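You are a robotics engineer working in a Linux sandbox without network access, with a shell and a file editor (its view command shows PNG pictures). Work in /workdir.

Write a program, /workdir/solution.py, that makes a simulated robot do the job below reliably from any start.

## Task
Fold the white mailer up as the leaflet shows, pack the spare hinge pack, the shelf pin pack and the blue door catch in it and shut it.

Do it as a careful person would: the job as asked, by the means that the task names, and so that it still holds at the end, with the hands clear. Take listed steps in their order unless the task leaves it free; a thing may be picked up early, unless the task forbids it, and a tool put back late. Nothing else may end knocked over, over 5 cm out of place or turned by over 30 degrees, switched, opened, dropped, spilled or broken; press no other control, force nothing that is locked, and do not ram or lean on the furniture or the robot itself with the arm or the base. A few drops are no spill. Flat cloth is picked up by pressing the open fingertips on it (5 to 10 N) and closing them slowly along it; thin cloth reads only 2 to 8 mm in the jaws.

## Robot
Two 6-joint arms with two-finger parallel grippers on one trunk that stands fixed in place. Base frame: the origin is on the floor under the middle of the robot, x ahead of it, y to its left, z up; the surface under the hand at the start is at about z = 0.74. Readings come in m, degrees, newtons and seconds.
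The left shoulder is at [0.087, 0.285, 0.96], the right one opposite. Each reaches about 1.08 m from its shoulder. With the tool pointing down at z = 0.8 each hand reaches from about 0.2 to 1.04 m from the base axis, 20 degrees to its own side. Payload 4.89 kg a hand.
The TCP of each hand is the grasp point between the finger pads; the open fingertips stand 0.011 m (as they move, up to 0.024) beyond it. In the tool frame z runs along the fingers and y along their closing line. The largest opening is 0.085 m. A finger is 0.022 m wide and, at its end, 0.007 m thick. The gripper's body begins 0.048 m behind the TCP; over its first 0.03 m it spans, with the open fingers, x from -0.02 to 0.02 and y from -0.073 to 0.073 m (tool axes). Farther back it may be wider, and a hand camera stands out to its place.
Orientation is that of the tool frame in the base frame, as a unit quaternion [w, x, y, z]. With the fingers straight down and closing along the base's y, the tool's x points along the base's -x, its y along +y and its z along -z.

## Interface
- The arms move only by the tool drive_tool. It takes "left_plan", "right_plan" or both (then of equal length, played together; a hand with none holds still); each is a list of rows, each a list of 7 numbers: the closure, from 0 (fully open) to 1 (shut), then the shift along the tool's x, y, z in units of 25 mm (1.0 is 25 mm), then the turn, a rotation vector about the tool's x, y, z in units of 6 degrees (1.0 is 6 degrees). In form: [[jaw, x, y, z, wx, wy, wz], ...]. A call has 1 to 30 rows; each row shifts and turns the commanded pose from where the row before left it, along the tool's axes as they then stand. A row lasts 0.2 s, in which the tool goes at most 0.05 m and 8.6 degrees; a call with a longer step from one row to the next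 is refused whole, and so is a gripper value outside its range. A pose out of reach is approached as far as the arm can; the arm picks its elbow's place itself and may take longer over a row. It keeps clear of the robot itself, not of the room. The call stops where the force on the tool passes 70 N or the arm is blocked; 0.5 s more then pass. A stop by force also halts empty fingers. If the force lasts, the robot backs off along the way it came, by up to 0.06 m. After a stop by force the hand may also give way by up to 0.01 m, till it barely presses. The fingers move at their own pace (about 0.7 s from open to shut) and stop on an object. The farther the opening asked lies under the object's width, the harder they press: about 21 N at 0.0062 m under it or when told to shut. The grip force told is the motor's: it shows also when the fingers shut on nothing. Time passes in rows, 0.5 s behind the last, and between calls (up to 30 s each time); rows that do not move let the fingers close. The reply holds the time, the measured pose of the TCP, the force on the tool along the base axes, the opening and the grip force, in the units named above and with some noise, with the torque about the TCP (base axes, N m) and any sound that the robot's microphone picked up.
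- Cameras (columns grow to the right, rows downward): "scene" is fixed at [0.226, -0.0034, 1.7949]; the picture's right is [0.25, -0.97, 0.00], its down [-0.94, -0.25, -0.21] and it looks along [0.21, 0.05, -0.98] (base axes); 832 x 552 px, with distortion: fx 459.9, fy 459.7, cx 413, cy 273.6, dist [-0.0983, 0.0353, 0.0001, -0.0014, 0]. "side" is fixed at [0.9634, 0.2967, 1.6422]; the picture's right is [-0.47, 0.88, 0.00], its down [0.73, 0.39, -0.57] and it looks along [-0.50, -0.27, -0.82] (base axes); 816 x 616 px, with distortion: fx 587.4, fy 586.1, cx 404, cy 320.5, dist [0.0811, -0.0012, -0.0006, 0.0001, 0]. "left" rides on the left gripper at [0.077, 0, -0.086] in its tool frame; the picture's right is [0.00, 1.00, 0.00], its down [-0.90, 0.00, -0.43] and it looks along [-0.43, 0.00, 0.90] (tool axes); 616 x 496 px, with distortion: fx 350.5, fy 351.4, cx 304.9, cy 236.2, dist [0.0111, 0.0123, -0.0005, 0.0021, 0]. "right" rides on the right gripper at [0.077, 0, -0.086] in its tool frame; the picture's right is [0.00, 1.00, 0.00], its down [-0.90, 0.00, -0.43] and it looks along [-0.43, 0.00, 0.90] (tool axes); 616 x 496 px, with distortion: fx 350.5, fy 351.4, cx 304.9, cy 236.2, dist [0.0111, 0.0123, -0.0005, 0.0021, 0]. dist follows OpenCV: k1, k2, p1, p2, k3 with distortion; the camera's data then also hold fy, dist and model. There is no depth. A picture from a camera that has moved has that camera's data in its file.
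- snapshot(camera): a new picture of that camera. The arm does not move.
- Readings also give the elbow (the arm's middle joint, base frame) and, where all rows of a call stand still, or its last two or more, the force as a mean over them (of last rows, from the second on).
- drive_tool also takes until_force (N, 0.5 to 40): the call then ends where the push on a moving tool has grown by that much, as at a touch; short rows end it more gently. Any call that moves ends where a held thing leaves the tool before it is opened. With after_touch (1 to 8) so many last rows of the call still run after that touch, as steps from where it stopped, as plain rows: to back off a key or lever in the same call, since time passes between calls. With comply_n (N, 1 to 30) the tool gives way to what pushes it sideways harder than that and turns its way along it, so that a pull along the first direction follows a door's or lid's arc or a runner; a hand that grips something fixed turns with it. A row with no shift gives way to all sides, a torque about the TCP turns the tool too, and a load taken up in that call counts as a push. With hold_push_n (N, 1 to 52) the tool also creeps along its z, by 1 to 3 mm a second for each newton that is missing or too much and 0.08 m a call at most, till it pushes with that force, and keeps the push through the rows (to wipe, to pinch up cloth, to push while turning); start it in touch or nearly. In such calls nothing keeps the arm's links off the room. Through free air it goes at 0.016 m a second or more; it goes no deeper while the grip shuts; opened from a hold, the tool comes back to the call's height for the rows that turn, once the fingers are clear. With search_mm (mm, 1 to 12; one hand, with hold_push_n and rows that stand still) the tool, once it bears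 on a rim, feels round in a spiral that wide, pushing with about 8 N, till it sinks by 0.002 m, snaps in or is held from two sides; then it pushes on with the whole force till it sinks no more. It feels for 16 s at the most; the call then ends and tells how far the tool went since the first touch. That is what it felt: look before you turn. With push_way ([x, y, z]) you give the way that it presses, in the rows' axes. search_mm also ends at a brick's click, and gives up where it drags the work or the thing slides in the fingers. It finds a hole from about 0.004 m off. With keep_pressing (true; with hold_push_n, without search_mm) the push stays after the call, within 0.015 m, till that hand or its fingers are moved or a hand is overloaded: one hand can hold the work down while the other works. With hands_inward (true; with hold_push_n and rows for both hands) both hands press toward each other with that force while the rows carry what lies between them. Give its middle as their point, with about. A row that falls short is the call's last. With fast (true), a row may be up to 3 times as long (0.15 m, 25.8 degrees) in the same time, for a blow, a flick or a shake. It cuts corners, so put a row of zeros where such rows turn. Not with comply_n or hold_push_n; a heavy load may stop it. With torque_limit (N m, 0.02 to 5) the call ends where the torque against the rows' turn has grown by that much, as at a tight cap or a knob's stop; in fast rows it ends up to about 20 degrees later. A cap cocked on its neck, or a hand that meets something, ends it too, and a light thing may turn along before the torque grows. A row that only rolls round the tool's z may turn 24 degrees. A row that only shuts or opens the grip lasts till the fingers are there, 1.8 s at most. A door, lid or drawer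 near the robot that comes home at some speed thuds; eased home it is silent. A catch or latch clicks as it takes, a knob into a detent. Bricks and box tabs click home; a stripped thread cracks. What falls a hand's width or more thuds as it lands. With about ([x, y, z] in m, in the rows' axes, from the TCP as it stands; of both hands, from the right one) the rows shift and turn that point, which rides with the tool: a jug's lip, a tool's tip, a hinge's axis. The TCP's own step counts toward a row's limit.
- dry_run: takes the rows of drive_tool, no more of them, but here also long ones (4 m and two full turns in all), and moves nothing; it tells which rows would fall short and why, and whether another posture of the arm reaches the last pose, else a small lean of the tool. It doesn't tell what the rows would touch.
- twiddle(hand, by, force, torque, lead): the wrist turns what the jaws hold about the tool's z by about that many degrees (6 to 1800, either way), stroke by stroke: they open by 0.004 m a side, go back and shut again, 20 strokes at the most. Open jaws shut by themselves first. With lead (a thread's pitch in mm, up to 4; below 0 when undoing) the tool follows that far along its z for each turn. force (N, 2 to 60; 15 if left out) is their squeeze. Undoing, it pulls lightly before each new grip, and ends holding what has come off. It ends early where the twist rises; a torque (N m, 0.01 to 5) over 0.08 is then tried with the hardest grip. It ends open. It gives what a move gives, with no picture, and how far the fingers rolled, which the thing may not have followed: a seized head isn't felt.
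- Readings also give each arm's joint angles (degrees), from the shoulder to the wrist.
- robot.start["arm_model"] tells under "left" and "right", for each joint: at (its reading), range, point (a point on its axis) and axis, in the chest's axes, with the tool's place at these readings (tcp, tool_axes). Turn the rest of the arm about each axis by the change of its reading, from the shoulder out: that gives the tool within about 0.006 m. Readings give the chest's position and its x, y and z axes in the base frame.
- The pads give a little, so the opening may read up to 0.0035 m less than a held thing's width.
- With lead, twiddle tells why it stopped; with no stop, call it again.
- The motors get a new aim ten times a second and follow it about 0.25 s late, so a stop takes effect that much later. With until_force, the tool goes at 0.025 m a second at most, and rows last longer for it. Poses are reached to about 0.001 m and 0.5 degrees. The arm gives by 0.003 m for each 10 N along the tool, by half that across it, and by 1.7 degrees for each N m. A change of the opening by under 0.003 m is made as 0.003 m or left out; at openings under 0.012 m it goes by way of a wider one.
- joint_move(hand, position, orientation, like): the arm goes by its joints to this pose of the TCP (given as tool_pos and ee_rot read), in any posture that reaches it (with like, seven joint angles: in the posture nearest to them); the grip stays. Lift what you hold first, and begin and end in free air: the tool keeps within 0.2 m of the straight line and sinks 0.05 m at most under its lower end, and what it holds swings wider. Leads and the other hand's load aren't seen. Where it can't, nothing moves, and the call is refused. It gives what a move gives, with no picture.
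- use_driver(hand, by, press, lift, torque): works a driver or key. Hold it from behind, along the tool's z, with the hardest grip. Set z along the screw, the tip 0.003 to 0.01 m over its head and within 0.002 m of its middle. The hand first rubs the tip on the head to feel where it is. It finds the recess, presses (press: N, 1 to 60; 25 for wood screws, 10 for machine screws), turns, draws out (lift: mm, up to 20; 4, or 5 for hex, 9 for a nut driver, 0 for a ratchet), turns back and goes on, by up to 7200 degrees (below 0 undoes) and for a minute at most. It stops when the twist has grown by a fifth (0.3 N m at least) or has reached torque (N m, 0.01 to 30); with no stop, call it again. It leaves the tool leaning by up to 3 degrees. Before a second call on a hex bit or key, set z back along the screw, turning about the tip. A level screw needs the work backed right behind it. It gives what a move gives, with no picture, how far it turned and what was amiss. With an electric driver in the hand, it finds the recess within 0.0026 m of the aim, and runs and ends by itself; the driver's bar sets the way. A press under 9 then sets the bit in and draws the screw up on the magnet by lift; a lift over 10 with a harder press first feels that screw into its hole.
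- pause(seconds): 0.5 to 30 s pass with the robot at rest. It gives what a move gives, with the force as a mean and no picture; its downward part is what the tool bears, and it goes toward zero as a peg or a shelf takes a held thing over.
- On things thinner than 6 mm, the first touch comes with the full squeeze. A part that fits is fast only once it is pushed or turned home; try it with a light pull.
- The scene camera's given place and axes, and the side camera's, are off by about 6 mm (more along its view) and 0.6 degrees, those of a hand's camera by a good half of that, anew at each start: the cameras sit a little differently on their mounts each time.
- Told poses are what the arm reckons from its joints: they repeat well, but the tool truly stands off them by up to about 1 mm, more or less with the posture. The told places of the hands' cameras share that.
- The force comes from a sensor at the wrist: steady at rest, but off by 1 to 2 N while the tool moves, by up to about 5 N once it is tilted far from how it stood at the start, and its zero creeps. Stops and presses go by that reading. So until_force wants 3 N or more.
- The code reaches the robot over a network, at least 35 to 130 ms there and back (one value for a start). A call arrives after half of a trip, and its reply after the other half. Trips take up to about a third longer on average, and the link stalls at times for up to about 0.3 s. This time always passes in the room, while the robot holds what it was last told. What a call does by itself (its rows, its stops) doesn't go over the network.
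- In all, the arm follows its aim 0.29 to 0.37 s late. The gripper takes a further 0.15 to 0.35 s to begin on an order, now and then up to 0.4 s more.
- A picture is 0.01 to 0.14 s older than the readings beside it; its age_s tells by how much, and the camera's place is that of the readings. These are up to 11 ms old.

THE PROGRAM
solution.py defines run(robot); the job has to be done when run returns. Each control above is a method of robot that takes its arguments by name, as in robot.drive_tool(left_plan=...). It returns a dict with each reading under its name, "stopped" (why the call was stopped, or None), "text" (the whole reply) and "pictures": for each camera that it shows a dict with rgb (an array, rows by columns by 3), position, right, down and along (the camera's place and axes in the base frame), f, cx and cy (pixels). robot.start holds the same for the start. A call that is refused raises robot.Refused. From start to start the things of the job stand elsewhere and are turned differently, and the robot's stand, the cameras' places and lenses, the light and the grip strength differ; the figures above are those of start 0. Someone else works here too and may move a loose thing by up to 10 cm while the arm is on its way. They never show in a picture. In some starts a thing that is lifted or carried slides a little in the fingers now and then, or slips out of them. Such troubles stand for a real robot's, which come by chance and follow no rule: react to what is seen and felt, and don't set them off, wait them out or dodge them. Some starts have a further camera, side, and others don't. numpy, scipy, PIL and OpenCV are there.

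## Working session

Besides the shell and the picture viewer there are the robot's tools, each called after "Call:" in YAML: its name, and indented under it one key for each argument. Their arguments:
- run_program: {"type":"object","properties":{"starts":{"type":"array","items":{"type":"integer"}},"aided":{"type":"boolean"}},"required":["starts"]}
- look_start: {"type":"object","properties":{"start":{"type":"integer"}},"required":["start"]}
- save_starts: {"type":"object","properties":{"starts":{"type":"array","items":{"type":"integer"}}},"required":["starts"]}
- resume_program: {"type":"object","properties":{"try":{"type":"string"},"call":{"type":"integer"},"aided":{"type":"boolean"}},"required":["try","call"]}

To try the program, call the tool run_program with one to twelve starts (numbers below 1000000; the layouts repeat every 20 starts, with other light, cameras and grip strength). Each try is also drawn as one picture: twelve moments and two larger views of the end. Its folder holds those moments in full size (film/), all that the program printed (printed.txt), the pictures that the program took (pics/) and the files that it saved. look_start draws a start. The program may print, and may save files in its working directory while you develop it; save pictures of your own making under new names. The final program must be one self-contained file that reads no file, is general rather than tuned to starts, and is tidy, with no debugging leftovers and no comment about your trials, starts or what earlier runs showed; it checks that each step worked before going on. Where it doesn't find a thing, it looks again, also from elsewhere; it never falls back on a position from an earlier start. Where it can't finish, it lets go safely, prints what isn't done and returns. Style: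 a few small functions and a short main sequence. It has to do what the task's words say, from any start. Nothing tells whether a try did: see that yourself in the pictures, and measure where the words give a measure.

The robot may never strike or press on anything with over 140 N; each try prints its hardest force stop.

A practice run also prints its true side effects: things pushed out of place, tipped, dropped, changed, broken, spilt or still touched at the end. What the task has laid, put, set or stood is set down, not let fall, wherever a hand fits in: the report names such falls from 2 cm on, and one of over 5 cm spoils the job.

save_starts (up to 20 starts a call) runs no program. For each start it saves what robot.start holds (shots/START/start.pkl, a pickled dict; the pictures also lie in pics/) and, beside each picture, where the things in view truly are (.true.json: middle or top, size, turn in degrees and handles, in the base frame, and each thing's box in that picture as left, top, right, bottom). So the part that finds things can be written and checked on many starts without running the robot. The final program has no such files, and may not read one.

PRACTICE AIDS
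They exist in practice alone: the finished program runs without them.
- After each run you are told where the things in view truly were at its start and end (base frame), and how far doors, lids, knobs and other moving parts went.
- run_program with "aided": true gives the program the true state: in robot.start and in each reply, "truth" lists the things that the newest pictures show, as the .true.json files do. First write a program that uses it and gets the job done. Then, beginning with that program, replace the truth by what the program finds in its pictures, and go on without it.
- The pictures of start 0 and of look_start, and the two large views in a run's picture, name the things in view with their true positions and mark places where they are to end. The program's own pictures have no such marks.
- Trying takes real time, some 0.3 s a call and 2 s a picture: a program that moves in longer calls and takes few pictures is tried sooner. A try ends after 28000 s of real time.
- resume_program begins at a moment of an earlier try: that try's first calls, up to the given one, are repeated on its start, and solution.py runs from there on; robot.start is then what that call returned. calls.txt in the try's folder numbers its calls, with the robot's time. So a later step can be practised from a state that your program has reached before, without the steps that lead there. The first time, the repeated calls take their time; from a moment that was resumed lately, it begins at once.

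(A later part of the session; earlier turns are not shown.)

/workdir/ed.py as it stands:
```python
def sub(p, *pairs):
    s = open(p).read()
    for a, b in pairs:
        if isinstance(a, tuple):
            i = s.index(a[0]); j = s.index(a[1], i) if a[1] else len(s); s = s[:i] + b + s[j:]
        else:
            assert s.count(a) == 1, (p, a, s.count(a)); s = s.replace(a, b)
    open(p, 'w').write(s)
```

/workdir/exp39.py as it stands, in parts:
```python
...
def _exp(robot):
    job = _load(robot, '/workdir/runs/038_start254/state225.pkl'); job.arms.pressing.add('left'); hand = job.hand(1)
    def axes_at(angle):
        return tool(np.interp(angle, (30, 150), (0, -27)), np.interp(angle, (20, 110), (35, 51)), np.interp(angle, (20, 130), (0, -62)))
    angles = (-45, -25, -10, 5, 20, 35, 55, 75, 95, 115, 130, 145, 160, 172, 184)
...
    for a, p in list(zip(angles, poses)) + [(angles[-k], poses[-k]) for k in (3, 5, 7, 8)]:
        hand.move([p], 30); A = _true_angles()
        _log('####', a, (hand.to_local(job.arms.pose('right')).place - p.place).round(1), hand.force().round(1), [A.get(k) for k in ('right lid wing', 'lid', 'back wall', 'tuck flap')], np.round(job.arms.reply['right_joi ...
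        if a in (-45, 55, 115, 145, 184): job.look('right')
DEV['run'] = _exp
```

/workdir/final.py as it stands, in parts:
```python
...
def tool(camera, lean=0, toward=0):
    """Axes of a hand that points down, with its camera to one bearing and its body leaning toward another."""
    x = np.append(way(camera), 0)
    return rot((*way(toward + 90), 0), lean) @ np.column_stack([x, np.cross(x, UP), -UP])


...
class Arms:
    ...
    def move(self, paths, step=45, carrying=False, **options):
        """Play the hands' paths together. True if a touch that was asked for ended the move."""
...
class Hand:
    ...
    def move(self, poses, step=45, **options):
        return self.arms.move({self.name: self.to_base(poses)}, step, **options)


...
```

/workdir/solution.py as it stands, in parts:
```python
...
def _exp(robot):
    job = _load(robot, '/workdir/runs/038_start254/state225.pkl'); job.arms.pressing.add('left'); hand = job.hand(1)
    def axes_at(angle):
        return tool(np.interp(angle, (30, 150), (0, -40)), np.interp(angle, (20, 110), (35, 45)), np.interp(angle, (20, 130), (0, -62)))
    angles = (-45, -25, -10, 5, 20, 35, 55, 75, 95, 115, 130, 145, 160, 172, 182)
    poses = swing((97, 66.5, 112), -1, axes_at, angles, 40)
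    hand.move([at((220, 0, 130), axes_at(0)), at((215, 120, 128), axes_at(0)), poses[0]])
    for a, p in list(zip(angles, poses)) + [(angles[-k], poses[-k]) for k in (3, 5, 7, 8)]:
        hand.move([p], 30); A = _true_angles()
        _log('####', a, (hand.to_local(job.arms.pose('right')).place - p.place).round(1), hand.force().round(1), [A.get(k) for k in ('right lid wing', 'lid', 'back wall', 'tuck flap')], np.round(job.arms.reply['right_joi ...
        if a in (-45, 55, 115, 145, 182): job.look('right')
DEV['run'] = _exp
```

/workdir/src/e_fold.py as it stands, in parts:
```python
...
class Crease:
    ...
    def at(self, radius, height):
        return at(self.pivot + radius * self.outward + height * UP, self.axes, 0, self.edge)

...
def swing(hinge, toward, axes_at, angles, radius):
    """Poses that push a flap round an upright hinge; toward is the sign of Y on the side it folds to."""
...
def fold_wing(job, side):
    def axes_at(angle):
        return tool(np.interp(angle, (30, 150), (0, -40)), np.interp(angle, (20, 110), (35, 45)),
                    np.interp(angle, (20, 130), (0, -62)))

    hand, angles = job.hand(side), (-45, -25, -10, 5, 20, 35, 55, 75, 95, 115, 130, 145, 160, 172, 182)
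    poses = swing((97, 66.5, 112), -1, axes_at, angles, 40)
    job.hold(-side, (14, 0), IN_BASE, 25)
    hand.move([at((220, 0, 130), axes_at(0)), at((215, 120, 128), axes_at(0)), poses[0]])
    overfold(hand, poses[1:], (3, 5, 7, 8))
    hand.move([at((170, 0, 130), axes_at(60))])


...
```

```bash
cd /workdir && cat src/a_geo.py src/c_arms.py src/d_job.py src/g_main.py
```

```text
"""Fold the white mailer, pack the three spare parts in it and shut it.

Lengths are in mm, angles in degrees. The mailer's frame lies on the table under the middle
of its base, with X to the right, Y toward the lid and Z up.
"""
import re
from collections import namedtuple
from contextlib import suppress
from itertools import permutations

import cv2
import numpy as np
from scipy.optimize import least_squares
from scipy.spatial.transform import Rotation

TABLE = 740.0
HANDS = ('left', 'right')
SHOULDERS = {'left': (87, 285), 'right': (87, -285)}
UP = np.array([0.0, 0.0, 1.0])


class Hitch(Exception):
    """A step went wrong; it may be tried again after a new look."""


class Unfinished(Exception):
    """The job cannot be carried on."""


# ---------------------------------------------------------------- geometry

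def rot(axis, degrees):
    return Rotation.from_rotvec(np.radians(degrees) * np.asarray(axis, float)).as_matrix()


def way(degrees):
    return np.array([np.cos(np.radians(degrees)), np.sin(np.radians(degrees))])


def wrap(degrees, period=360):
    return (degrees + period / 2) % period - period / 2


class Frame:
    """A place and a heading on the table."""

    def __init__(self, x, y, yaw):
        self.x, self.y, self.yaw = x, y, yaw
        self.origin, self.axes = np.array([x, y, TABLE]), rot(UP, yaw)

    def to_base(self, points):
        return np.asarray(points, float) @ self.axes.T + self.origin

    def to_local(self, points):
        return (np.asarray(points, float) - self.origin) @ self.axes

    def distance(self, other, radius=150):
        """About how far points within the radius move from this frame to the other."""
        return np.linalg.norm(self.origin - other.origin) + radius * abs(np.radians(wrap(self.yaw - other.yaw)))


# ---------------------------------------------------------------- the mailer and the parts

Panel = namedtuple('Panel', 'parent pivot axis outline')
Part = namedtuple('Part', 'size grip turn offset spot')

PARTS = {
    'spare hinge pack': Part((105, 50, 20), 50, 0, 18, (-34, 2)),
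    'shelf pin pack': Part((70, 42, 18), 42, 0, 22, (38, 19)),
    'blue door catch': Part((50, 22, 17), 50, 90, 0, (34, -31)),
}
SIDE = {-1: 'left', 1: 'right'}


def cut_blank():
    """The panels of the flat blank, each hinged on its parent."""
    def rectangle(x0, x1, y0, y1):
        return [(x0, y0), (x1, y0), (x1, y1), (x0, y1)]

    ear = np.array([(0, 2.5), (63, 2.5), (63, 45), (38, 59), (0, 61.7)])
    wing = np.array([(0, 3), (12, 6), (25, 14.5), (40, 31.5), (54.5, 57), (54.5, 105), (0, 123)])
    tuck = [(93, 259.1), (93, 296), (86, 310), (72, 316)]
    panels = {
        'base': (None, (0, 0), (1, 0), rectangle(-108.3, 108.3, -66.5, 66.5)),
        'front wall': ('base', (0, -66.5), (-1, 0), rectangle(-105, 105, -129.4, -66.5)),
        'back wall': ('base', (0, 66.5), (1, 0), rectangle(-105, 105, 66.5, 129.4)),
        'lid': ('back wall', (0, 129.4), (1, 0), rectangle(-98, 98, 129.4, 259.1)),
        'tuck flap': ('lid', (0, 259.1), (1, 0), tuck + [(-x, y) for x, y in tuck[::-1]]),
    }
    for s, side in SIDE.items():
        for name, parent, x, outline in (
                ('front ear', 'front wall', 105, (ear + (105, 66.5)) * (1, -1)),
                ('back ear', 'back wall', 105, ear + (105, 66.5)),
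                ('lid wing', 'lid', 97, wing + (97, 129.4)),
                ('outer wall', 'base', 108.3, rectangle(108.3, 171.3, -68, 68)),
                ('wall top', side + ' outer wall', 171.3, rectangle(171.3, 178, -64, 64)),
                ('inner wall', side + ' wall top', 178, [(178, -64), (240, -61), (240, 61), (178, 64)])):
            panels[f'{side} {name}'] = (parent, (s * x, 0), (0, -s), np.multiply(outline, (s, 1)))
    return {name: Panel(parent, np.array([*pivot, 0.0]), (*axis, 0),
                        cv2.convexHull(np.float32(outline))[:, 0].astype(float))
            for name, (parent, pivot, axis, outline) in panels.items()}


PANELS = cut_blank()


def rim(outline, spacing=6):
    """Points along a counter-clockwise outline, and the directions in which it runs there."""
    points, directions = [], []
    for a, b in zip(outline, np.roll(outline, -1, 0)):
        length = np.linalg.norm(b - a)
        count = int(length / spacing)
        points += [a + (b - a) * (k + 1) / (count + 1) for k in range(count)]
        directions += [(b - a) / length] * count
    return np.array(points), np.array(directions)


RIMS = {name: rim(panel.outline) for name, panel in PANELS.items()}


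def fold(angles):
    """Turn and shift of each panel's middle plane at these hinge angles."""
    placed = {None: (np.eye(3), 1.5 * UP)}
    for name, panel in PANELS.items():
        turn, shift = placed[panel.parent]
        hinge = rot(panel.axis, angles.get(name, 0))
        placed[name] = (turn @ hinge, shift + turn @ (panel.pivot - hinge @ panel.pivot))
    del placed[None]
    return placed


def ray_hits(placed, eye, points):
    """Where rays from the eye first meet the card: 1 at the points themselves, inf for a miss."""
    nearest = np.full(len(points), np.inf)
    for name, (turn, shift) in placed.items():
        start, rays = (eye - shift) @ turn, (points - eye) @ turn
        along = (1.5 * np.sign(start[2]) - start[2]) / (rays[:, 2] + 1e-9)
        spots = start[:2] + along[:, None] * rays[:, :2]
        outline = PANELS[name].outline
        inward = (np.roll(outline, -1, 0) - outline) @ [[0, 1], [-1, 0]]
        inside = (spots @ inward.T >= (outline * inward).sum(1)).all(1) & (along > 0)
        nearest = np.where(inside, np.minimum(nearest, along), nearest)
    return nearest


# ---------------------------------------------------------------- arms

Pose = namedtuple('Pose', 'place axes gap')
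OPEN = 85


def tool(camera, lean=0, toward=0):
    """Axes of a hand that points down, with its camera to one bearing and its body leaning toward another."""
    x = np.append(way(camera), 0)
    return rot((*way(toward + 90), 0), lean) @ np.column_stack([x, np.cross(x, UP), -UP])


def rolled(degrees, lean):
    """Axes of a hand that closes along X, leans to the front and is then rolled toward +X."""
    return rot((0, 1, 0), degrees) @ tool(-90, lean, -90)


def finger_length(gap):
    """How far the fingertips stand beyond the TCP; they swing on links as they open."""
    return np.sqrt(57.15 ** 2 - (gap / 2 - 5) ** 2) - 32.95


def at(tip, axes, gap=0, edge=(0, 0)):
    """The pose that puts the middle between the fingertips, or a point beside it in tool x and y, here."""
    return Pose(np.asarray(tip, float) - axes @ (*edge, finger_length(gap)), axes, gap)


def resting(spot, axes, height):
    """Shut fingers with their lowest corner this high over the spot."""
    return at(np.add(spot, (height + 11 * abs(axes[2, 0]) + 6.5 * abs(axes[2, 1])) * UP), axes)


def turn_between(start, end):
    return Rotation.from_matrix(start.axes.T @ end.axes).as_rotvec(degrees=True)


def subdivide(start, goals, step):
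    """Rows of poses for the hands through their goals, none longer than the step or than 8 degrees."""
    rows = []
    for goal in goals:
        legs = {hand: (start[hand], end.place - start[hand].place, turn_between(start[hand], end), end.gap)
                for hand, end in goal.items()}
        size = max(max(np.linalg.norm(shift) / step, np.linalg.norm(turn) / 8) for _, shift, turn, _ in legs.values())
        for t in np.linspace(0, 1, max(1, int(size + 0.999)) + 1)[1:]:
            rows.append({hand: Pose(pose.place + t * shift, pose.axes @ rot(turn, t), pose.gap + t * (gap - pose.gap))
                         for hand, (pose, shift, turn, gap) in legs.items()})
        start = goal
    return rows


def encode(start, poses):
    return [[float(np.clip(1 - b.gap / OPEN, 0, 1)), *((b.place - a.place) @ a.axes / 25).tolist(),
             *(turn_between(a, b) / 6).tolist()] for a, b in zip([start] + poses, poses)]


class Arms:
    """Drives the hands through poses in the base frame and keeps track of what they were last told."""

    def __init__(self, robot):
        self.robot, self.reply, self.pressing = robot, robot.start, set()
        self.aim = {hand: self.pose(hand) for hand in HANDS}

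    def pose(self, hand):
        w, x, y, z = self.reply[hand + '_ee_rot']
        return Pose(1000 * np.array(self.reply[hand + '_tool_pos']), Rotation.from_quat([x, y, z, w]).as_matrix(),
                    1000 * self.reply[hand + '_gripper_width'])

    def force(self, hand):
        return np.array(self.reply[hand + '_contact_force'])

    def take_measured(self, hand):
        self.aim[hand] = self.pose(hand)._replace(gap=self.aim[hand].gap)

    def move(self, paths, step=45, carrying=False, **options):
        """Play the hands' paths together. True if a touch that was asked for ended the move."""
        goals = [{hand: path[min(k, len(path) - 1)] for hand, path in paths.items()}
                 for k in range(max(map(len, paths.values())))]
        while goals:
            rows = subdivide(self.aim, goals, step)
            plans = {hand + '_plan': encode(self.aim[hand], [row[hand] for row in rows[:30]]) for hand in paths}
            self.reply = self.robot.drive_tool(**plans, **options)
            stopped = self.reply['stopped'] or ''
            row = re.search(r'row (\d+)', stopped)
            played = int(row.group(1)) if row else min(30, len(rows))
            self.aim.update(rows[played - 1])
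            for hand in paths:
                lag = np.linalg.norm(self.pose(hand).place - self.aim[hand].place)
                if stopped or lag > 4 + 0.6 * np.linalg.norm(self.force(hand)):
                    self.take_measured(hand)
            if 'was asked' in stopped:
                return True
            if stopped and (carrying or 'left the tool' not in stopped):
                raise Hitch(stopped)
            goals = rows[played - bool(stopped):]
        return False

    def press(self, hand, force):
        """Bear down with this force until the hand is lifted."""
        self.pressing.add(hand)
        self.move({hand: [self.aim[hand]] * 2}, hold_push_n=force, keep_pressing=True,
                  push_way=(-UP @ self.aim[hand].axes).tolist())
        self.take_measured(hand)
        if self.force(hand)[2] < 0.5 * force:
            raise Hitch(f'the {hand} hand finds nothing to press on')

    def lift(self, hand):
        """End a press."""
        self.pressing.discard(hand)
        raised = self.aim[hand]._replace(place=self.aim[hand].place + 34 * UP)
        self.move({hand: [raised] * 2})
        self.take_measured(hand)

    def wait(self, seconds):
        self.reply = self.robot.pause(seconds=seconds)

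    def reaches(self, paths):
        plans = {hand + '_plan': encode(self.aim[hand], poses) for hand, poses in paths.items()}
        return 'short' not in self.robot.dry_run(**plans)['text']

    def let_go(self):
        """Release pinched card, and put a held part down where it is."""
        for hand in HANDS:
            pose = self.pose(hand)
            if pose.gap > 1.5 and self.reply[hand + '_grasp_force'] > 5:
                if pose.gap > 30:
                    low = np.append(pose.place[:2], TABLE + 12)
                    self.move({hand: [self.aim[hand]._replace(place=low)]}, 10, until_force=5)
                self.move({hand: [self.aim[hand]._replace(gap=min(OPEN, pose.gap + 14))] * 3})


class Hand:
    """One hand at work in a frame on the table. Poses are written for the right hand; the left mirrors them."""

    def __init__(self, arms, frame, side):
        self.arms, self.frame, self.side, self.name = arms, frame, side, SIDE[side]
        self.axes, self.flip = frame.axes * (side, 1, 1), np.array([1, side, 1])

    def to_base(self, poses):
        return [Pose(self.frame.origin + self.axes @ place, self.axes @ axes * self.flip, gap)
                for place, axes, gap in poses]

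    def to_local(self, pose):
        return Pose((pose.place - self.frame.origin) @ self.axes, self.axes.T @ pose.axes * self.flip, pose.gap)

    def aim(self):
        return self.to_local(self.arms.aim[self.name])

    def tip(self, edge=(0, 0)):
        pose = self.to_local(self.arms.pose(self.name))
        return pose.place + pose.axes @ (*edge, finger_length(pose.gap))

    def gap(self):
        return self.arms.pose(self.name).gap

    def force(self):
        return self.arms.force(self.name) @ self.axes

    def move(self, poses, step=45, **options):
        return self.arms.move({self.name: self.to_base(poses)}, step, **options)


def way_out(pose):
    """Back along the fingers to above the walls, away from the raised lid, then out beside the mailer."""
    above = pose.place - pose.axes[:, 2] * max(0, 140 - pose.place[2]) / max(0.5, -pose.axes[2, 2])
    if pose.place[0] < 150 and pose.place[1] < 60:
        above[1] = min(above[1], -40)
    return [pose._replace(place=above), pose._replace(place=np.r_[max(above[0], 200), above[1:]])]


def way_in(pose):
    return way_out(pose)[::-1] + [pose]


# ---------------------------------------------------------------- looking and holding

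FRONT = tool(-90)
LOOK = at((190, 20, 270), tool(0, 12, 0), OPEN)
OVERVIEWS = [at((180, 80, 310), FRONT, OPEN), at((330, 0, 310), tool(-120), OPEN), at((300, 150, 310), FRONT, OPEN)]
IN_BASE = tool(-55, 18, -55)
Fit = namedtuple('Fit', 'evidence agreeing frame angles')


class Job:
    """The robot, and what it has seen of the bench, the mailer and its hinges."""

    def __init__(self, robot):
        self.robot, self.arms = robot, Arms(robot)
        self.mounts = {camera: np.zeros(6) for camera in ('scene', *HANDS)}
        self.frame, self.line, self.bench, self.views = Frame(530, 0, -90), 0, None, []
        self.angles, self.places, self.tries = dict.fromkeys(PANELS, 0.0), {}, 0

    def hand(self, side):
        return Hand(self.arms, self.frame, side)

    def look(self, *cameras):
        return [View(camera, self.robot.snapshot(camera=camera)['pictures'][camera], self.mounts[camera])
                for camera in cameras or self.mounts]

    def stand_back(self, pose=LOOK):
        """Take both hands out of the mailer, one that holds it down last, to where their cameras see it."""
        hands = [Hand(self.arms, Frame(self.frame.x, self.frame.y, -90), side) for side in SIDE]
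        for holder, other in permutations(hands):
            if holder.name in self.arms.pressing:
                other.move(way_out(other.aim()))
                self.arms.lift(holder.name)
        self.arms.move({hand.name: hand.to_base(way_out(hand.aim()) + [pose] * 3) for hand in hands})
        for name in HANDS:
            self.arms.take_measured(name)

    def find_blank(self):
        """Find the flat blank and the bench around it, and calibrate the cameras on its outline."""
        views = [View(camera, self.robot.start['pictures'][camera], mount) for camera, mount in self.mounts.items()]
        for overview in OVERVIEWS:
            self.frame = search_mailer(views[:1], Frame(530, 0, -90), {}, 330, 180, 16)
            for pose in (overview, LOOK):
                self.stand_back(pose)
                views += self.look()
            self.frame = search_mailer(views[-3:], self.frame, {}, 24, 10, 6)
            self.frame, agreeing = fit_mailer(views, self.frame, {}, calibrate=True)
            if agreeing > 0.6:
                self.views, self.bench = views, Bench(views, self.frame)
                self.note_parts()
                return
            views = views[-3:]
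            for mount in self.mounts.values():
                mount[:] = 0
        raise Unfinished('the flat mailer cannot be found')

    def note_parts(self):
        for name in PARTS:
            self.places[name] = find_part(self.views, name, self.bench) or self.places.get(name)

    def fit(self, frame, angles, hinges, smooth):
        """The best frame and hinge angles near these.

        A rolled side wall holds the walls beside it. It shows few edges, so it is given credit if all went smoothly.
        """
        rolled_up = [side for side in HANDS if angles[side + ' wall top']]
        held = {f'{side} {panel}' for side in rolled_up for panel in ('inner wall', 'front ear', 'back ear')}
        held |= {'left wall top', 'right wall top', *['front wall', 'back wall'] * bool(rolled_up)}
        frame = fit_mailer(self.views, frame, angles)[0]
        angles = fit_hinges(self.views, frame, angles, set(hinges) - held)
        frame, agreeing = fit_mailer(self.views, frame, angles)
        return Fit(evidence(self.views, frame, angles) + 60 * smooth * len(rolled_up), agreeing, frame, angles)

    def survey(self, expected=(), smooth=False):
        """Measure where the mailer is and how it is folded: as it was, as it is expected, or in between."""
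        guesses = [self.angles] + ([{**self.angles, **expected}] if expected else [])
        hinges = ['back wall', 'front wall', 'lid', 'tuck flap', *expected]
        for pose in (LOOK, *OVERVIEWS, LOOK):
            self.stand_back(pose)
            self.views = self.look()
            fits = [self.fit(self.frame, angles, hinges, smooth) for angles in guesses]
            if max(fits, key=lambda fit: fit.evidence).agreeing < 0.62:
                fits += [self.fit(search_mailer(self.views, self.frame, angles, 144, 40, 9), angles, hinges, smooth)
                         for angles in guesses]
            best = max(fits, key=lambda fit: fit.evidence)
            if best.agreeing > 0.42:
                self.frame, self.angles = best.frame, best.angles
                self.note_parts()
                return
        raise Unfinished('the mailer cannot be made out')

    def confirm(self, *cameras):
        """Make sure that the mailer still is where it was seen."""
        if evidence(self.look(*cameras), self.frame, self.angles) < 25 - 15 * self.tries:
            raise Hitch('the mailer has moved')

    def hold(self, side, spot, axes, force, height=3):
        """Pin the mailer down at this spot with one hand's shut fingers."""
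        hand, spot = self.hand(side), (*spot, height)
        hand.move(way_in(resting(spot, axes, 16)))
        self.confirm(SIDE[-side])
        hand.move([resting(spot, axes, 6), resting(spot, axes, -4)], 6)
        self.arms.press(hand.name, force)

    def attempt(self, action, *details, expected=()):
        """Try an action, then take the hands out and see what came of it."""
        smooth = True
        try:
            action(self, *details)
        except Hitch as hitch:
            print('hitch:', hitch)
            self.arms.let_go()
            smooth = False
        self.survey(expected, smooth)


# ---------------------------------------------------------------- the job

Fold = namedtuple('Fold', 'action side angles')


def both(panel, angle):
    return {f'{side} {panel}': angle for side in HANDS}


def locked(side):
    return {f'{side} {panel}': 90 for panel in ('outer wall', 'wall top', 'inner wall')}


FOLDS = {
    'crease the tuck flap': Fold(crease_tuck, -1, {'tuck flap': 63}),
    'raise the back wall': Fold(raise_back_wall, -1, {'back wall': 87, 'tuck flap': 48, **both('back ear', -24)}),
    'raise the front wall': Fold(raise_front_wall, -1, {'front wall': 90, **both('front ear', -35)}),
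    'fold the left ears in': Fold(fold_ears, -1, {'left front ear': 95, 'left back ear': 94, 'back wall': 80}),
    'fold the right ears in': Fold(fold_ears, 1, {'right front ear': 95, 'right back ear': 94, 'front wall': 80}),
    'lock the right side': Fold(lock_side, 1, {**locked('right'), 'front wall': 90, 'back wall': 89}),
    'lock the left side': Fold(lock_side, -1, locked('left')),
    'fold the left wing': Fold(fold_wing, -1, {'left lid wing': 95}),
    'fold the right wing': Fold(fold_wing, 1, {'right lid wing': 95}),
}
SHUT = Fold(shut_lid, 1, {'lid': 90, 'tuck flap': 90})


def make_fold(job, action, side, angles):
    """Work at a fold until the cameras show that it stays."""
    for job.tries in range(6):
        if not job.angles['right wall top']:
            make_room(job)
        job.attempt(action, side, expected=angles)
        if all(job.angles[name] > angle - (9 if name == 'lid' else 13) for name, angle in angles.items() if angle > 50):
            return
    raise Unfinished('the fold does not stay')


def pack_part(job, name):
    for _ in range(6):
        job.attempt(pack, name)
        if lies_in_mailer(job.views, name, job.frame):
            return
    raise Unfinished(f'the {name} does not get into the mailer')


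def run(robot):
    job = Job(robot)
    steps = [('find the mailer', Job.find_blank, ()), ('find the parts', choose_line, ()),
             *((title, make_fold, step) for title, step in FOLDS.items()),
             *((f'pack the {name}', pack_part, (name,)) for name in PARTS),
             ('shut the lid', make_fold, SHUT)]
    try:
        while steps:
            _, action, details = steps[0]
            action(job, *details)
            steps.pop(0)
        print('The mailer is folded, packed and shut.')
    except (Unfinished, Hitch, robot.Refused) as reason:
        print(f'Stopped: {reason}. Not done: {", ".join(title for title, _, _ in steps)}.')
        with suppress(Hitch, robot.Refused):
            job.arms.let_go()
            job.stand_back()
```

```bash
cd /workdir && OMP_NUM_THREADS=1 python3 t10.py
```

```text
-40 53 -62  145:28c 160:21c 172:15c 184:9c
130 pad a130 r40 h54 m13 | link a101 r54 h88 m0
184 pad a180 r39 h54 m14 | link a137 r49 h76 m6
-25 50 -62  145:31c 160:23c 172:17c 184:8c
130 pad a130 r35 h56 m20 | link a104 r53 h89 m1
184 pad a181 r36 h64 m18 | link a149 r24 h95 m31
-55 50 -62  145:20c 160:11c 172:5c 184:1c
130 pad a129 r34 h56 m20 | link a102 r54 h82 m0
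184 pad a180 r40 h55 m14 | link a142 r54 h87 m1
-40 50 -70  145:24c 160:20c 172:13c 184:8c
130 pad a130 r39 h54 m14 | link a104 r52 h91 m2
184 pad a180 r39 h54 m14 | link a142 r38 h88 m17
-40 50 -54  145:20c 160:12c 172:5c 184:1c
130 pad a130 r42 h54 m11 | link a101 r54 h88 m0
184 pad a179 r31 h59 m23 | link a138 r28 h89 m26 | palm a73 r54 h103 m0
-25 52 -62  145:35c 160:27c 172:20c 184:11c
130 pad a130 r34 h57 m20 | link a103 r54 h89 m1
184 pad a180 r44 h58 m11 | link a147 r24 h95 m30
```

```bash
cd /workdir && python3 - <<'E'
from ed import sub
sub('src/e_fold.py',
 ("tool(np.interp(angle, (30, 150), (0, -40)), np.interp(angle, (20, 110), (35, 45)),","tool(np.interp(angle, (30, 150), (0, -27)), np.interp(angle, (20, 110), (35, 51)),"),
 ("145, 160, 172, 182)\n    poses = swing((97, 66.5, 112), -1, axes_at, angles, 40)","145, 160, 172, 184)\n    poses = swing((97, 66.5, 120), -1, axes_at, angles, 36)"),
 ("hand.move([at((220, 0, 130), axes_at(0)), at((215, 120, 128), axes_at(0)), poses[0]])","hand.move([at((220, 0, 135), axes_at(0)), at((215, 120, 135), axes_at(0)), poses[0]])"),
 ("hand.move([at((170, 0, 130), axes_at(60))])","hand.move([at((170, 0, 135), axes_at(60))])"))
sub('exp39.py',("(0, -40)), np.interp(angle, (20, 110), (35, 45))","(0, -27)), np.interp(angle, (20, 110), (35, 51))"),("172, 182)","172, 184)"),("(97, 66.5, 112), -1, axes_at, angles, 40","(97, 66.5, 120), -1, axes_at, angles, 36"),("at((220, 0, 130), axes_at(0)), at((215, 120, 128)","at((220, 0, 135), axes_at(0)), at((215, 120, 135)"),("145, 182): job","145, 184): job"))
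E
./build && cat mock2.py | head -90
```

```text
1281 solution.py
"""kinematic mock for the final-form program: python3 mock2.py START [x y back]"""
import sys,os,copy,traceback
sys.path.insert(0,'/workdir'); os.environ['MOCK']='1'
import numpy as np, dev, geo, lib, mock
from mock import Mock,Rot
from scipy.spatial import cKDTree
S={'__file__':'/workdir/final.py'}
exec(compile(open('/workdir/final.py').read(),'/workdir/final.py','exec'),S)
Frame=S['Frame']; FAST=os.environ.get('FAST')
XE=[283,273,436,314,422,395,229,324,368,344,371,371,385,337,320,269,229,232,297,371]
PLAY={'crease_tuck':'tuck','raise_back_wall':'tuck lid B Lbe Rbe Lwing Rwing','raise_front_wall':'F Lfe Rfe','fold_ears':'#be #fe','square_walls':'F #wing','lock_side':'#iw #wt #ow','fold_wing':'#wing','shut_lid':'lid tuck Lwing Rwing Lwt Low Liw Lfe'}
class Truthy(np.ndarray):
    def __bool__(s): return True
class M2(Mock):
    def stack(s): return [f for f in traceback.extract_stack() if f.filename.endswith('final.py')]
    def reply(s,**k):
        r=Mock.reply(s,**k); names=[f.name for f in s.stack()]
        for h in s.kin:
            if 'press' in names: r[h+'_contact_force']=[0,0,40]; r[h+'_tool_pos']=list(s.P[h][0])
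            elif 'pry' in names and getattr(s,'pry',0): r[h+'_contact_force']=list(60*s.pry); r[h+'_tool_pos']=list(s.P[h][0]+0.006*s.pry)
            else: r[h+'_contact_force']=[0,0,0]; r[h+'_tool_pos']=list(s.P[h][0])
            if 'pinch' in names: r[h+'_gripper_width']=0.003
            r[h+'_grasp_force']=0
        if 'roll_side_wall' in names: r['text']='click' if s.calls%3==0 else ''
        return r
    def bad(s,h,q,e):
        rng=s.kin[h].rng; return e>1e-3 or (q<rng[:,0]+3).any() or (q>rng[:,1]-3).any() or q[2]>156 or abs(np.sin(np.radians(q[4])))<0.2
    Refused=KeyError
    def dry_run(s,**k):
        s.dry=getattr(s,'dry',0)+1
        for key,plan in k.items():
            h=key[:-5]; p,R=s.P[h]; q=s.q[h].copy()
            for r in np.array(plan):
                for t in range(8):
                    p=p+R@(Rot.from_rotvec(np.radians(r[4:]*6*t/8)).as_matrix().T@r[1:4])*0.025/8; R=R@Rot.from_rotvec(np.radians(r[4:]*6/8)).as_matrix(); q,e=s.kin[h].ik(p,R,q)
                    if s.bad(h,q,e): return {'text':'would fall short'}
        return {'text':'every row is in reach'}
    def drive_tool(s,left_plan=None,right_plan=None,**kw):
        s.calls+=1; s.moving=[h for h,p in (('left',left_plan),('right',right_plan)) if p]; N=len(left_plan or right_plan); assert 1<=N<=30
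        if left_plan and right_plan: assert len(left_plan)==len(right_plan)
        worst={}; said=[]; st=s.stack(); where='<'.join(f'{f.name}:{f.lineno}' for f in st[::-1] if f.name not in('move','run'))[:60]
        for i in range(N):
            for h,plan in (('left',left_plan),('right',right_plan)):
                if not plan: continue
                r=np.array(plan[i]); p,R=s.P[h]
                assert 0<=r[0]<=1 and np.linalg.norm(r[1:4])*0.025<=0.05 and np.linalg.norm(r[4:])*6<=8.6,r
                d=R@r[1:4]*[1,1,0]
                if np.linalg.norm(d)>0.05: s.dir[h]=d/np.linalg.norm(d)
                s.P[h]=(p+R@r[1:4]*0.025,R@Rot.from_rotvec(np.radians(r[4:]*6)).as_matrix()); s.w[h]=0.085*(1-r[0])
                q,e=s.kin[h].ik(*s.P[h],s.q[h]); jump=np.abs(q-s.q[h]).max(); s.q[h]=q
                if (s.bad(h,q,e) or jump>35) and h not in said: said.append(h); print('REACH',where,'row',i,h,q.round(0),round(e,4),round(jump))
            if FAST!='2':
                for key,d,what in s.gaps2([f.name for f in st]):
                    if d<worst.get(key,(1e9,))[0]: worst[key]=(d,i,what)
        s.t+=0.2*N+0.7
        bad=[f"{k}={v[0]:.0f}@{v[1]}{v[2]}" for k,v in worst.items() if v[0]<{'hands':6,'table':4,'arms':0,'leaflet':12,'card':3}[k.split()[0]]]
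        if bad: print('NEAR',where,'|',', '.join(bad).replace('card ','').replace('left ','l.').replace('right ','r.'))
        return s.reply()
    def gaps2(s,names):
        import lib2
        job=s.job; N=lib2.NOM; N['b']=None
        if not FAST and 'slide_mailer' not in names or (not FAST and not s.sliding()):
            N['b']=type('B',(),{'M':lib.Frame(job.frame.x/1e3,job.frame.y/1e3,job.frame.yaw)}); N['ang']={lib.SHORT[k]:v for k,v in job.angles.items() if k in lib.SHORT}
            key=next((n for n in names[::-1] if n in PLAY),None); N['play']=PLAY[key].replace('#','R' if s.side>0 else 'L').split() if key and 'hold' not in names else []
        out=s.gaps()
        for h in s.moving:
            Q=np.vstack(list(geo.hand_points(*s.P[h],s.w[h]).values()))*1e3; L=s.links(h)*1e3
            for P,r in ((Q,0),(L,50)):
                z=P[:,2]-740; d=np.maximum((job.bench.back+0.36*np.minimum(z,265)-P[:,0])*0.94,z-265) if job.bench else [99]
                out.append(('leaflet '+h,np.min(d)-r,''))
        return out
    def sliding(s): return min(s.P[h][0][2] for h in s.moving)<0.79
def main(n,place=None):
    m=M2(n); m.side=1; Job=S['Job']; T=dev.truth(n); G=lib.true_frame(T); J={}
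    def find_blank(job):
        m.job=job; job.frame=Frame(G.o[0]*1e3,G.o[1]*1e3,G.yaw); views=[S['View'](c,m.start['pictures'][c],mt) for c,mt in job.mounts.items()]
        job.frame,_=S['fit_mailer'](views,job.frame,{},True); job.views=views; job.bench=S['Bench'](views,job.frame); job.bench.front=XE[n%20]
        b=job.bench; dy=b.grid[...,1]-b.right; dx=b.grid[...,0]-b.front
        b.clutter=((dy>940)&(dx<390))|(dx>505)|(dx<0)|(dy<0)
        for name in S['PARTS']:
            t=T.get(name); J[name]=Frame(t['centre'][0]*1e3,t['centre'][1]*1e3,t['yaw']) if t else Frame(b.front+250,b.right+150,0)
        job.places=dict(J)
        for pose in (S['OVERVIEWS'][0],S['LOOK']): job.stand_back(pose)
    def survey(job,expected=(),smooth=0):
        job.stand_back(); job.angles.update(expected)
        if os.environ.get('NEAR') and 'back wall' in expected: job.frame=Frame(float(os.environ['NEAR']),6,-86)
        job.places={k:J[k] for k in S['PARTS']}
        if os.environ.get('UNTIL') and job.angles[os.environ['UNTIL']]>50: print('start',n,'line',job.line,'dry',m.dry,'time',round(m.t)); sys.exit()
    Job.find_blank=find_blank; Job.survey=survey; Job.confirm=lambda job,*c:None; Job.look=lambda job,*c:[]
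    S['find_part']=lambda views,name,bench:J[name]
```

```bash
cd /workdir && export OMP_NUM_THREADS=1; (timeout 550 python3 mock2.py 14 > /tmp/m14.txt 2>&1 &) ; timeout 550 python3 mock2.py 6 > /tmp/m6.txt 2>&1; sleep 10; grep -h -E "fold_wing|start|Error" /tmp/m14.txt /tmp/m6.txt | cut -c1-220
```

```text
NEAR overfold:782<fold_wing:943<attempt:707<make_fold:1251 | l.pad-lid=2@17
NEAR overfold:782<fold_wing:943<attempt:707<make_fold:1251 | r.pad-lid=2@17
start 14 calls 215 time 500
NEAR overfold:782<fold_wing:943<attempt:707<make_fold:1251 | l.pad-lid=2@17
NEAR overfold:782<fold_wing:943<attempt:707<make_fold:1251 | r.pad-lid=2@17
start 6 calls 213 time 496
```

```bash
cd /workdir && ./build "DEV={}" exp39.py
```

```text
1393 solution.py
```

Call:
resume_program:
  try: "038_start254"
  call: 229
  aided: true

```text
start 254: the program ran to its end; ended at 489 s after 25 calls; force stops 0; side effects: spares box is still touched; picture: runs/041_start254/film.png
truly, at the start (base frame, m): white mailer middle [0.484, -0.082, 0.741], turned -55.0 degrees; spare hinge pack middle [0.742, 0.2, 0.75], turned -158.0 degrees; white mailer inside top [0.487, -0.079, 0.743], turned -55.0 degrees; shelf pin pack middle [0.48, -0.384, 0.749], turned 0.0 degrees; blue door catch middle [0.638, -0.451, 0.748], turned 40.0 degrees; white mailer left lid wing middle [0.575, 0.129, 0.741], turned to 0.0 degrees (shut 90.0, open 0.0); white mailer left back ear middle [0.486, 0.084, 0.741], turned to 0.0 degrees (shut 90.0, open 0.0); white mailer lid middle [0.643, 0.03, 0.741], turned to 0.0 degrees (shut 90.0, open 0.0); white mailer back wall middle [0.564, -0.025, 0.741], turned to 0.0 degrees (shut 90.0, open 0.0); white mailer left outer wall middle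 [0.403, 0.033, 0.742], turned to -0.0 degrees (shut 90.0, open 0.0); white mailer tuck flap middle [0.719, 0.083, 0.741], turned to -0.0 degrees (shut 90.0, open 0.0); white mailer left wall top middle [0.383, 0.062, 0.742], turned to 0.0 degrees (shut 90.0, open 0.0); white mailer left inner wall middle [0.364, 0.09, 0.742], turned to 0.0 degrees (shut 90.0, open 0.0); white mailer right inner wall middle [0.603, -0.253, 0.741], turned to 0.0 degrees (shut 90.0, open 0.0); white mailer right lid wing middle [0.713, -0.068, 0.741], turned to 0.0 degrees (shut 90.0, open 0.0); white mailer right front ear middle [0.482, -0.248, 0.741], turned to -0.0 degrees (shut 90.0, open 0.0)
truly, at the end (base frame, m): white mailer middle [0.521, 0.022, 0.741], turned -91.0 degrees; spare hinge pack middle [0.756, 0.227, 0.75], turned 180.0 degrees; white mailer inside top [0.525, 0.022, 0.743], turned -91.0 degrees; shelf pin pack middle [0.48, -0.384, 0.749], turned 0.0 degrees; blue door catch middle [0.638, -0.451, 0.748], turned 40.0 degrees; white mailer right lid wing middle [0.567, -0.076, 0.872], turned to 89.6 degrees (shut 90.0, open 0.0); white mailer front wall middle [0.454, 0.022, 0.773], turned to 89.5 degrees (shut 90.0, open 0.0); white mailer back wall middle [0.588, 0.021, 0.773], turned to 89.0 degrees (shut 90.0, open 0.0); white mailer right wall top middle [0.52, -0.083, 0.804], turned to 93.0 degrees (shut 90.0, open 0.0); white mailer left inner wall middle [0.522, 0.123, 0.773], turned to 89.1 degrees (shut 90.0, open 0.0); white mailer left outer wall middle [0.522, 0.13, 0.773], turned to 89.6 degrees (shut 90.0, open 0.0); white mailer left front ear middle [0.485, 0.127, 0.772], turned to 89.6 degrees (shut 90.0, open 0.0); white mailer left wall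 top middle [0.522, 0.127, 0.805], turned to 90.3 degrees (shut 90.0, open 0.0); white mailer left back ear middle [0.559, 0.127, 0.772], turned to 89.6 degrees (shut 90.0, open 0.0); white mailer right outer wall middle [0.52, -0.087, 0.773], turned to 89.6 degrees (shut 90.0, open 0.0); white mailer right inner wall middle [0.52, -0.08, 0.773], turned to 86.4 degrees (shut 90.0, open 0.0)
truly, parts that move: white mailer left lid wing turns from 90 (shut) to 0 (open) degrees: 0 at the start, 0 to 92.9 on the way, 92.8 at the end; white mailer left back ear turns from 90 (shut) to 0 (open) degrees: 0 at the start, 0 to 89.6 on the way, 89.6 at the end; white mailer lid turns from 90 (shut) to 0 (open) degrees: 0 at the start, -3.7 to 7.5 on the way, -1.4 at the end; white mailer back wall turns from 90 (shut) to 0 (open) degrees: 0 at the start, 0 to 91.2 on the way, 89 at the end; white mailer left outer wall turns from 90 (shut) to 0 (open) degrees: -0 at the start, -0 to 89.6 on the way, 89.6 at the end; white mailer tuck flap turns from 90 (shut) to 0 (open) degrees: -0 at the start, -0 to 49.7 on the way, 49.7 at the end; white mailer left wall top turns from 90 (shut) to 0 (open) degrees: 0 at the start, 0 to 90.3 on the way, 90.3 at the end; white mailer left inner wall turns from 90 (shut) to 0 (open) degrees: 0 at the start, 0 to 89.1 on the way, 89.1 at the end
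```

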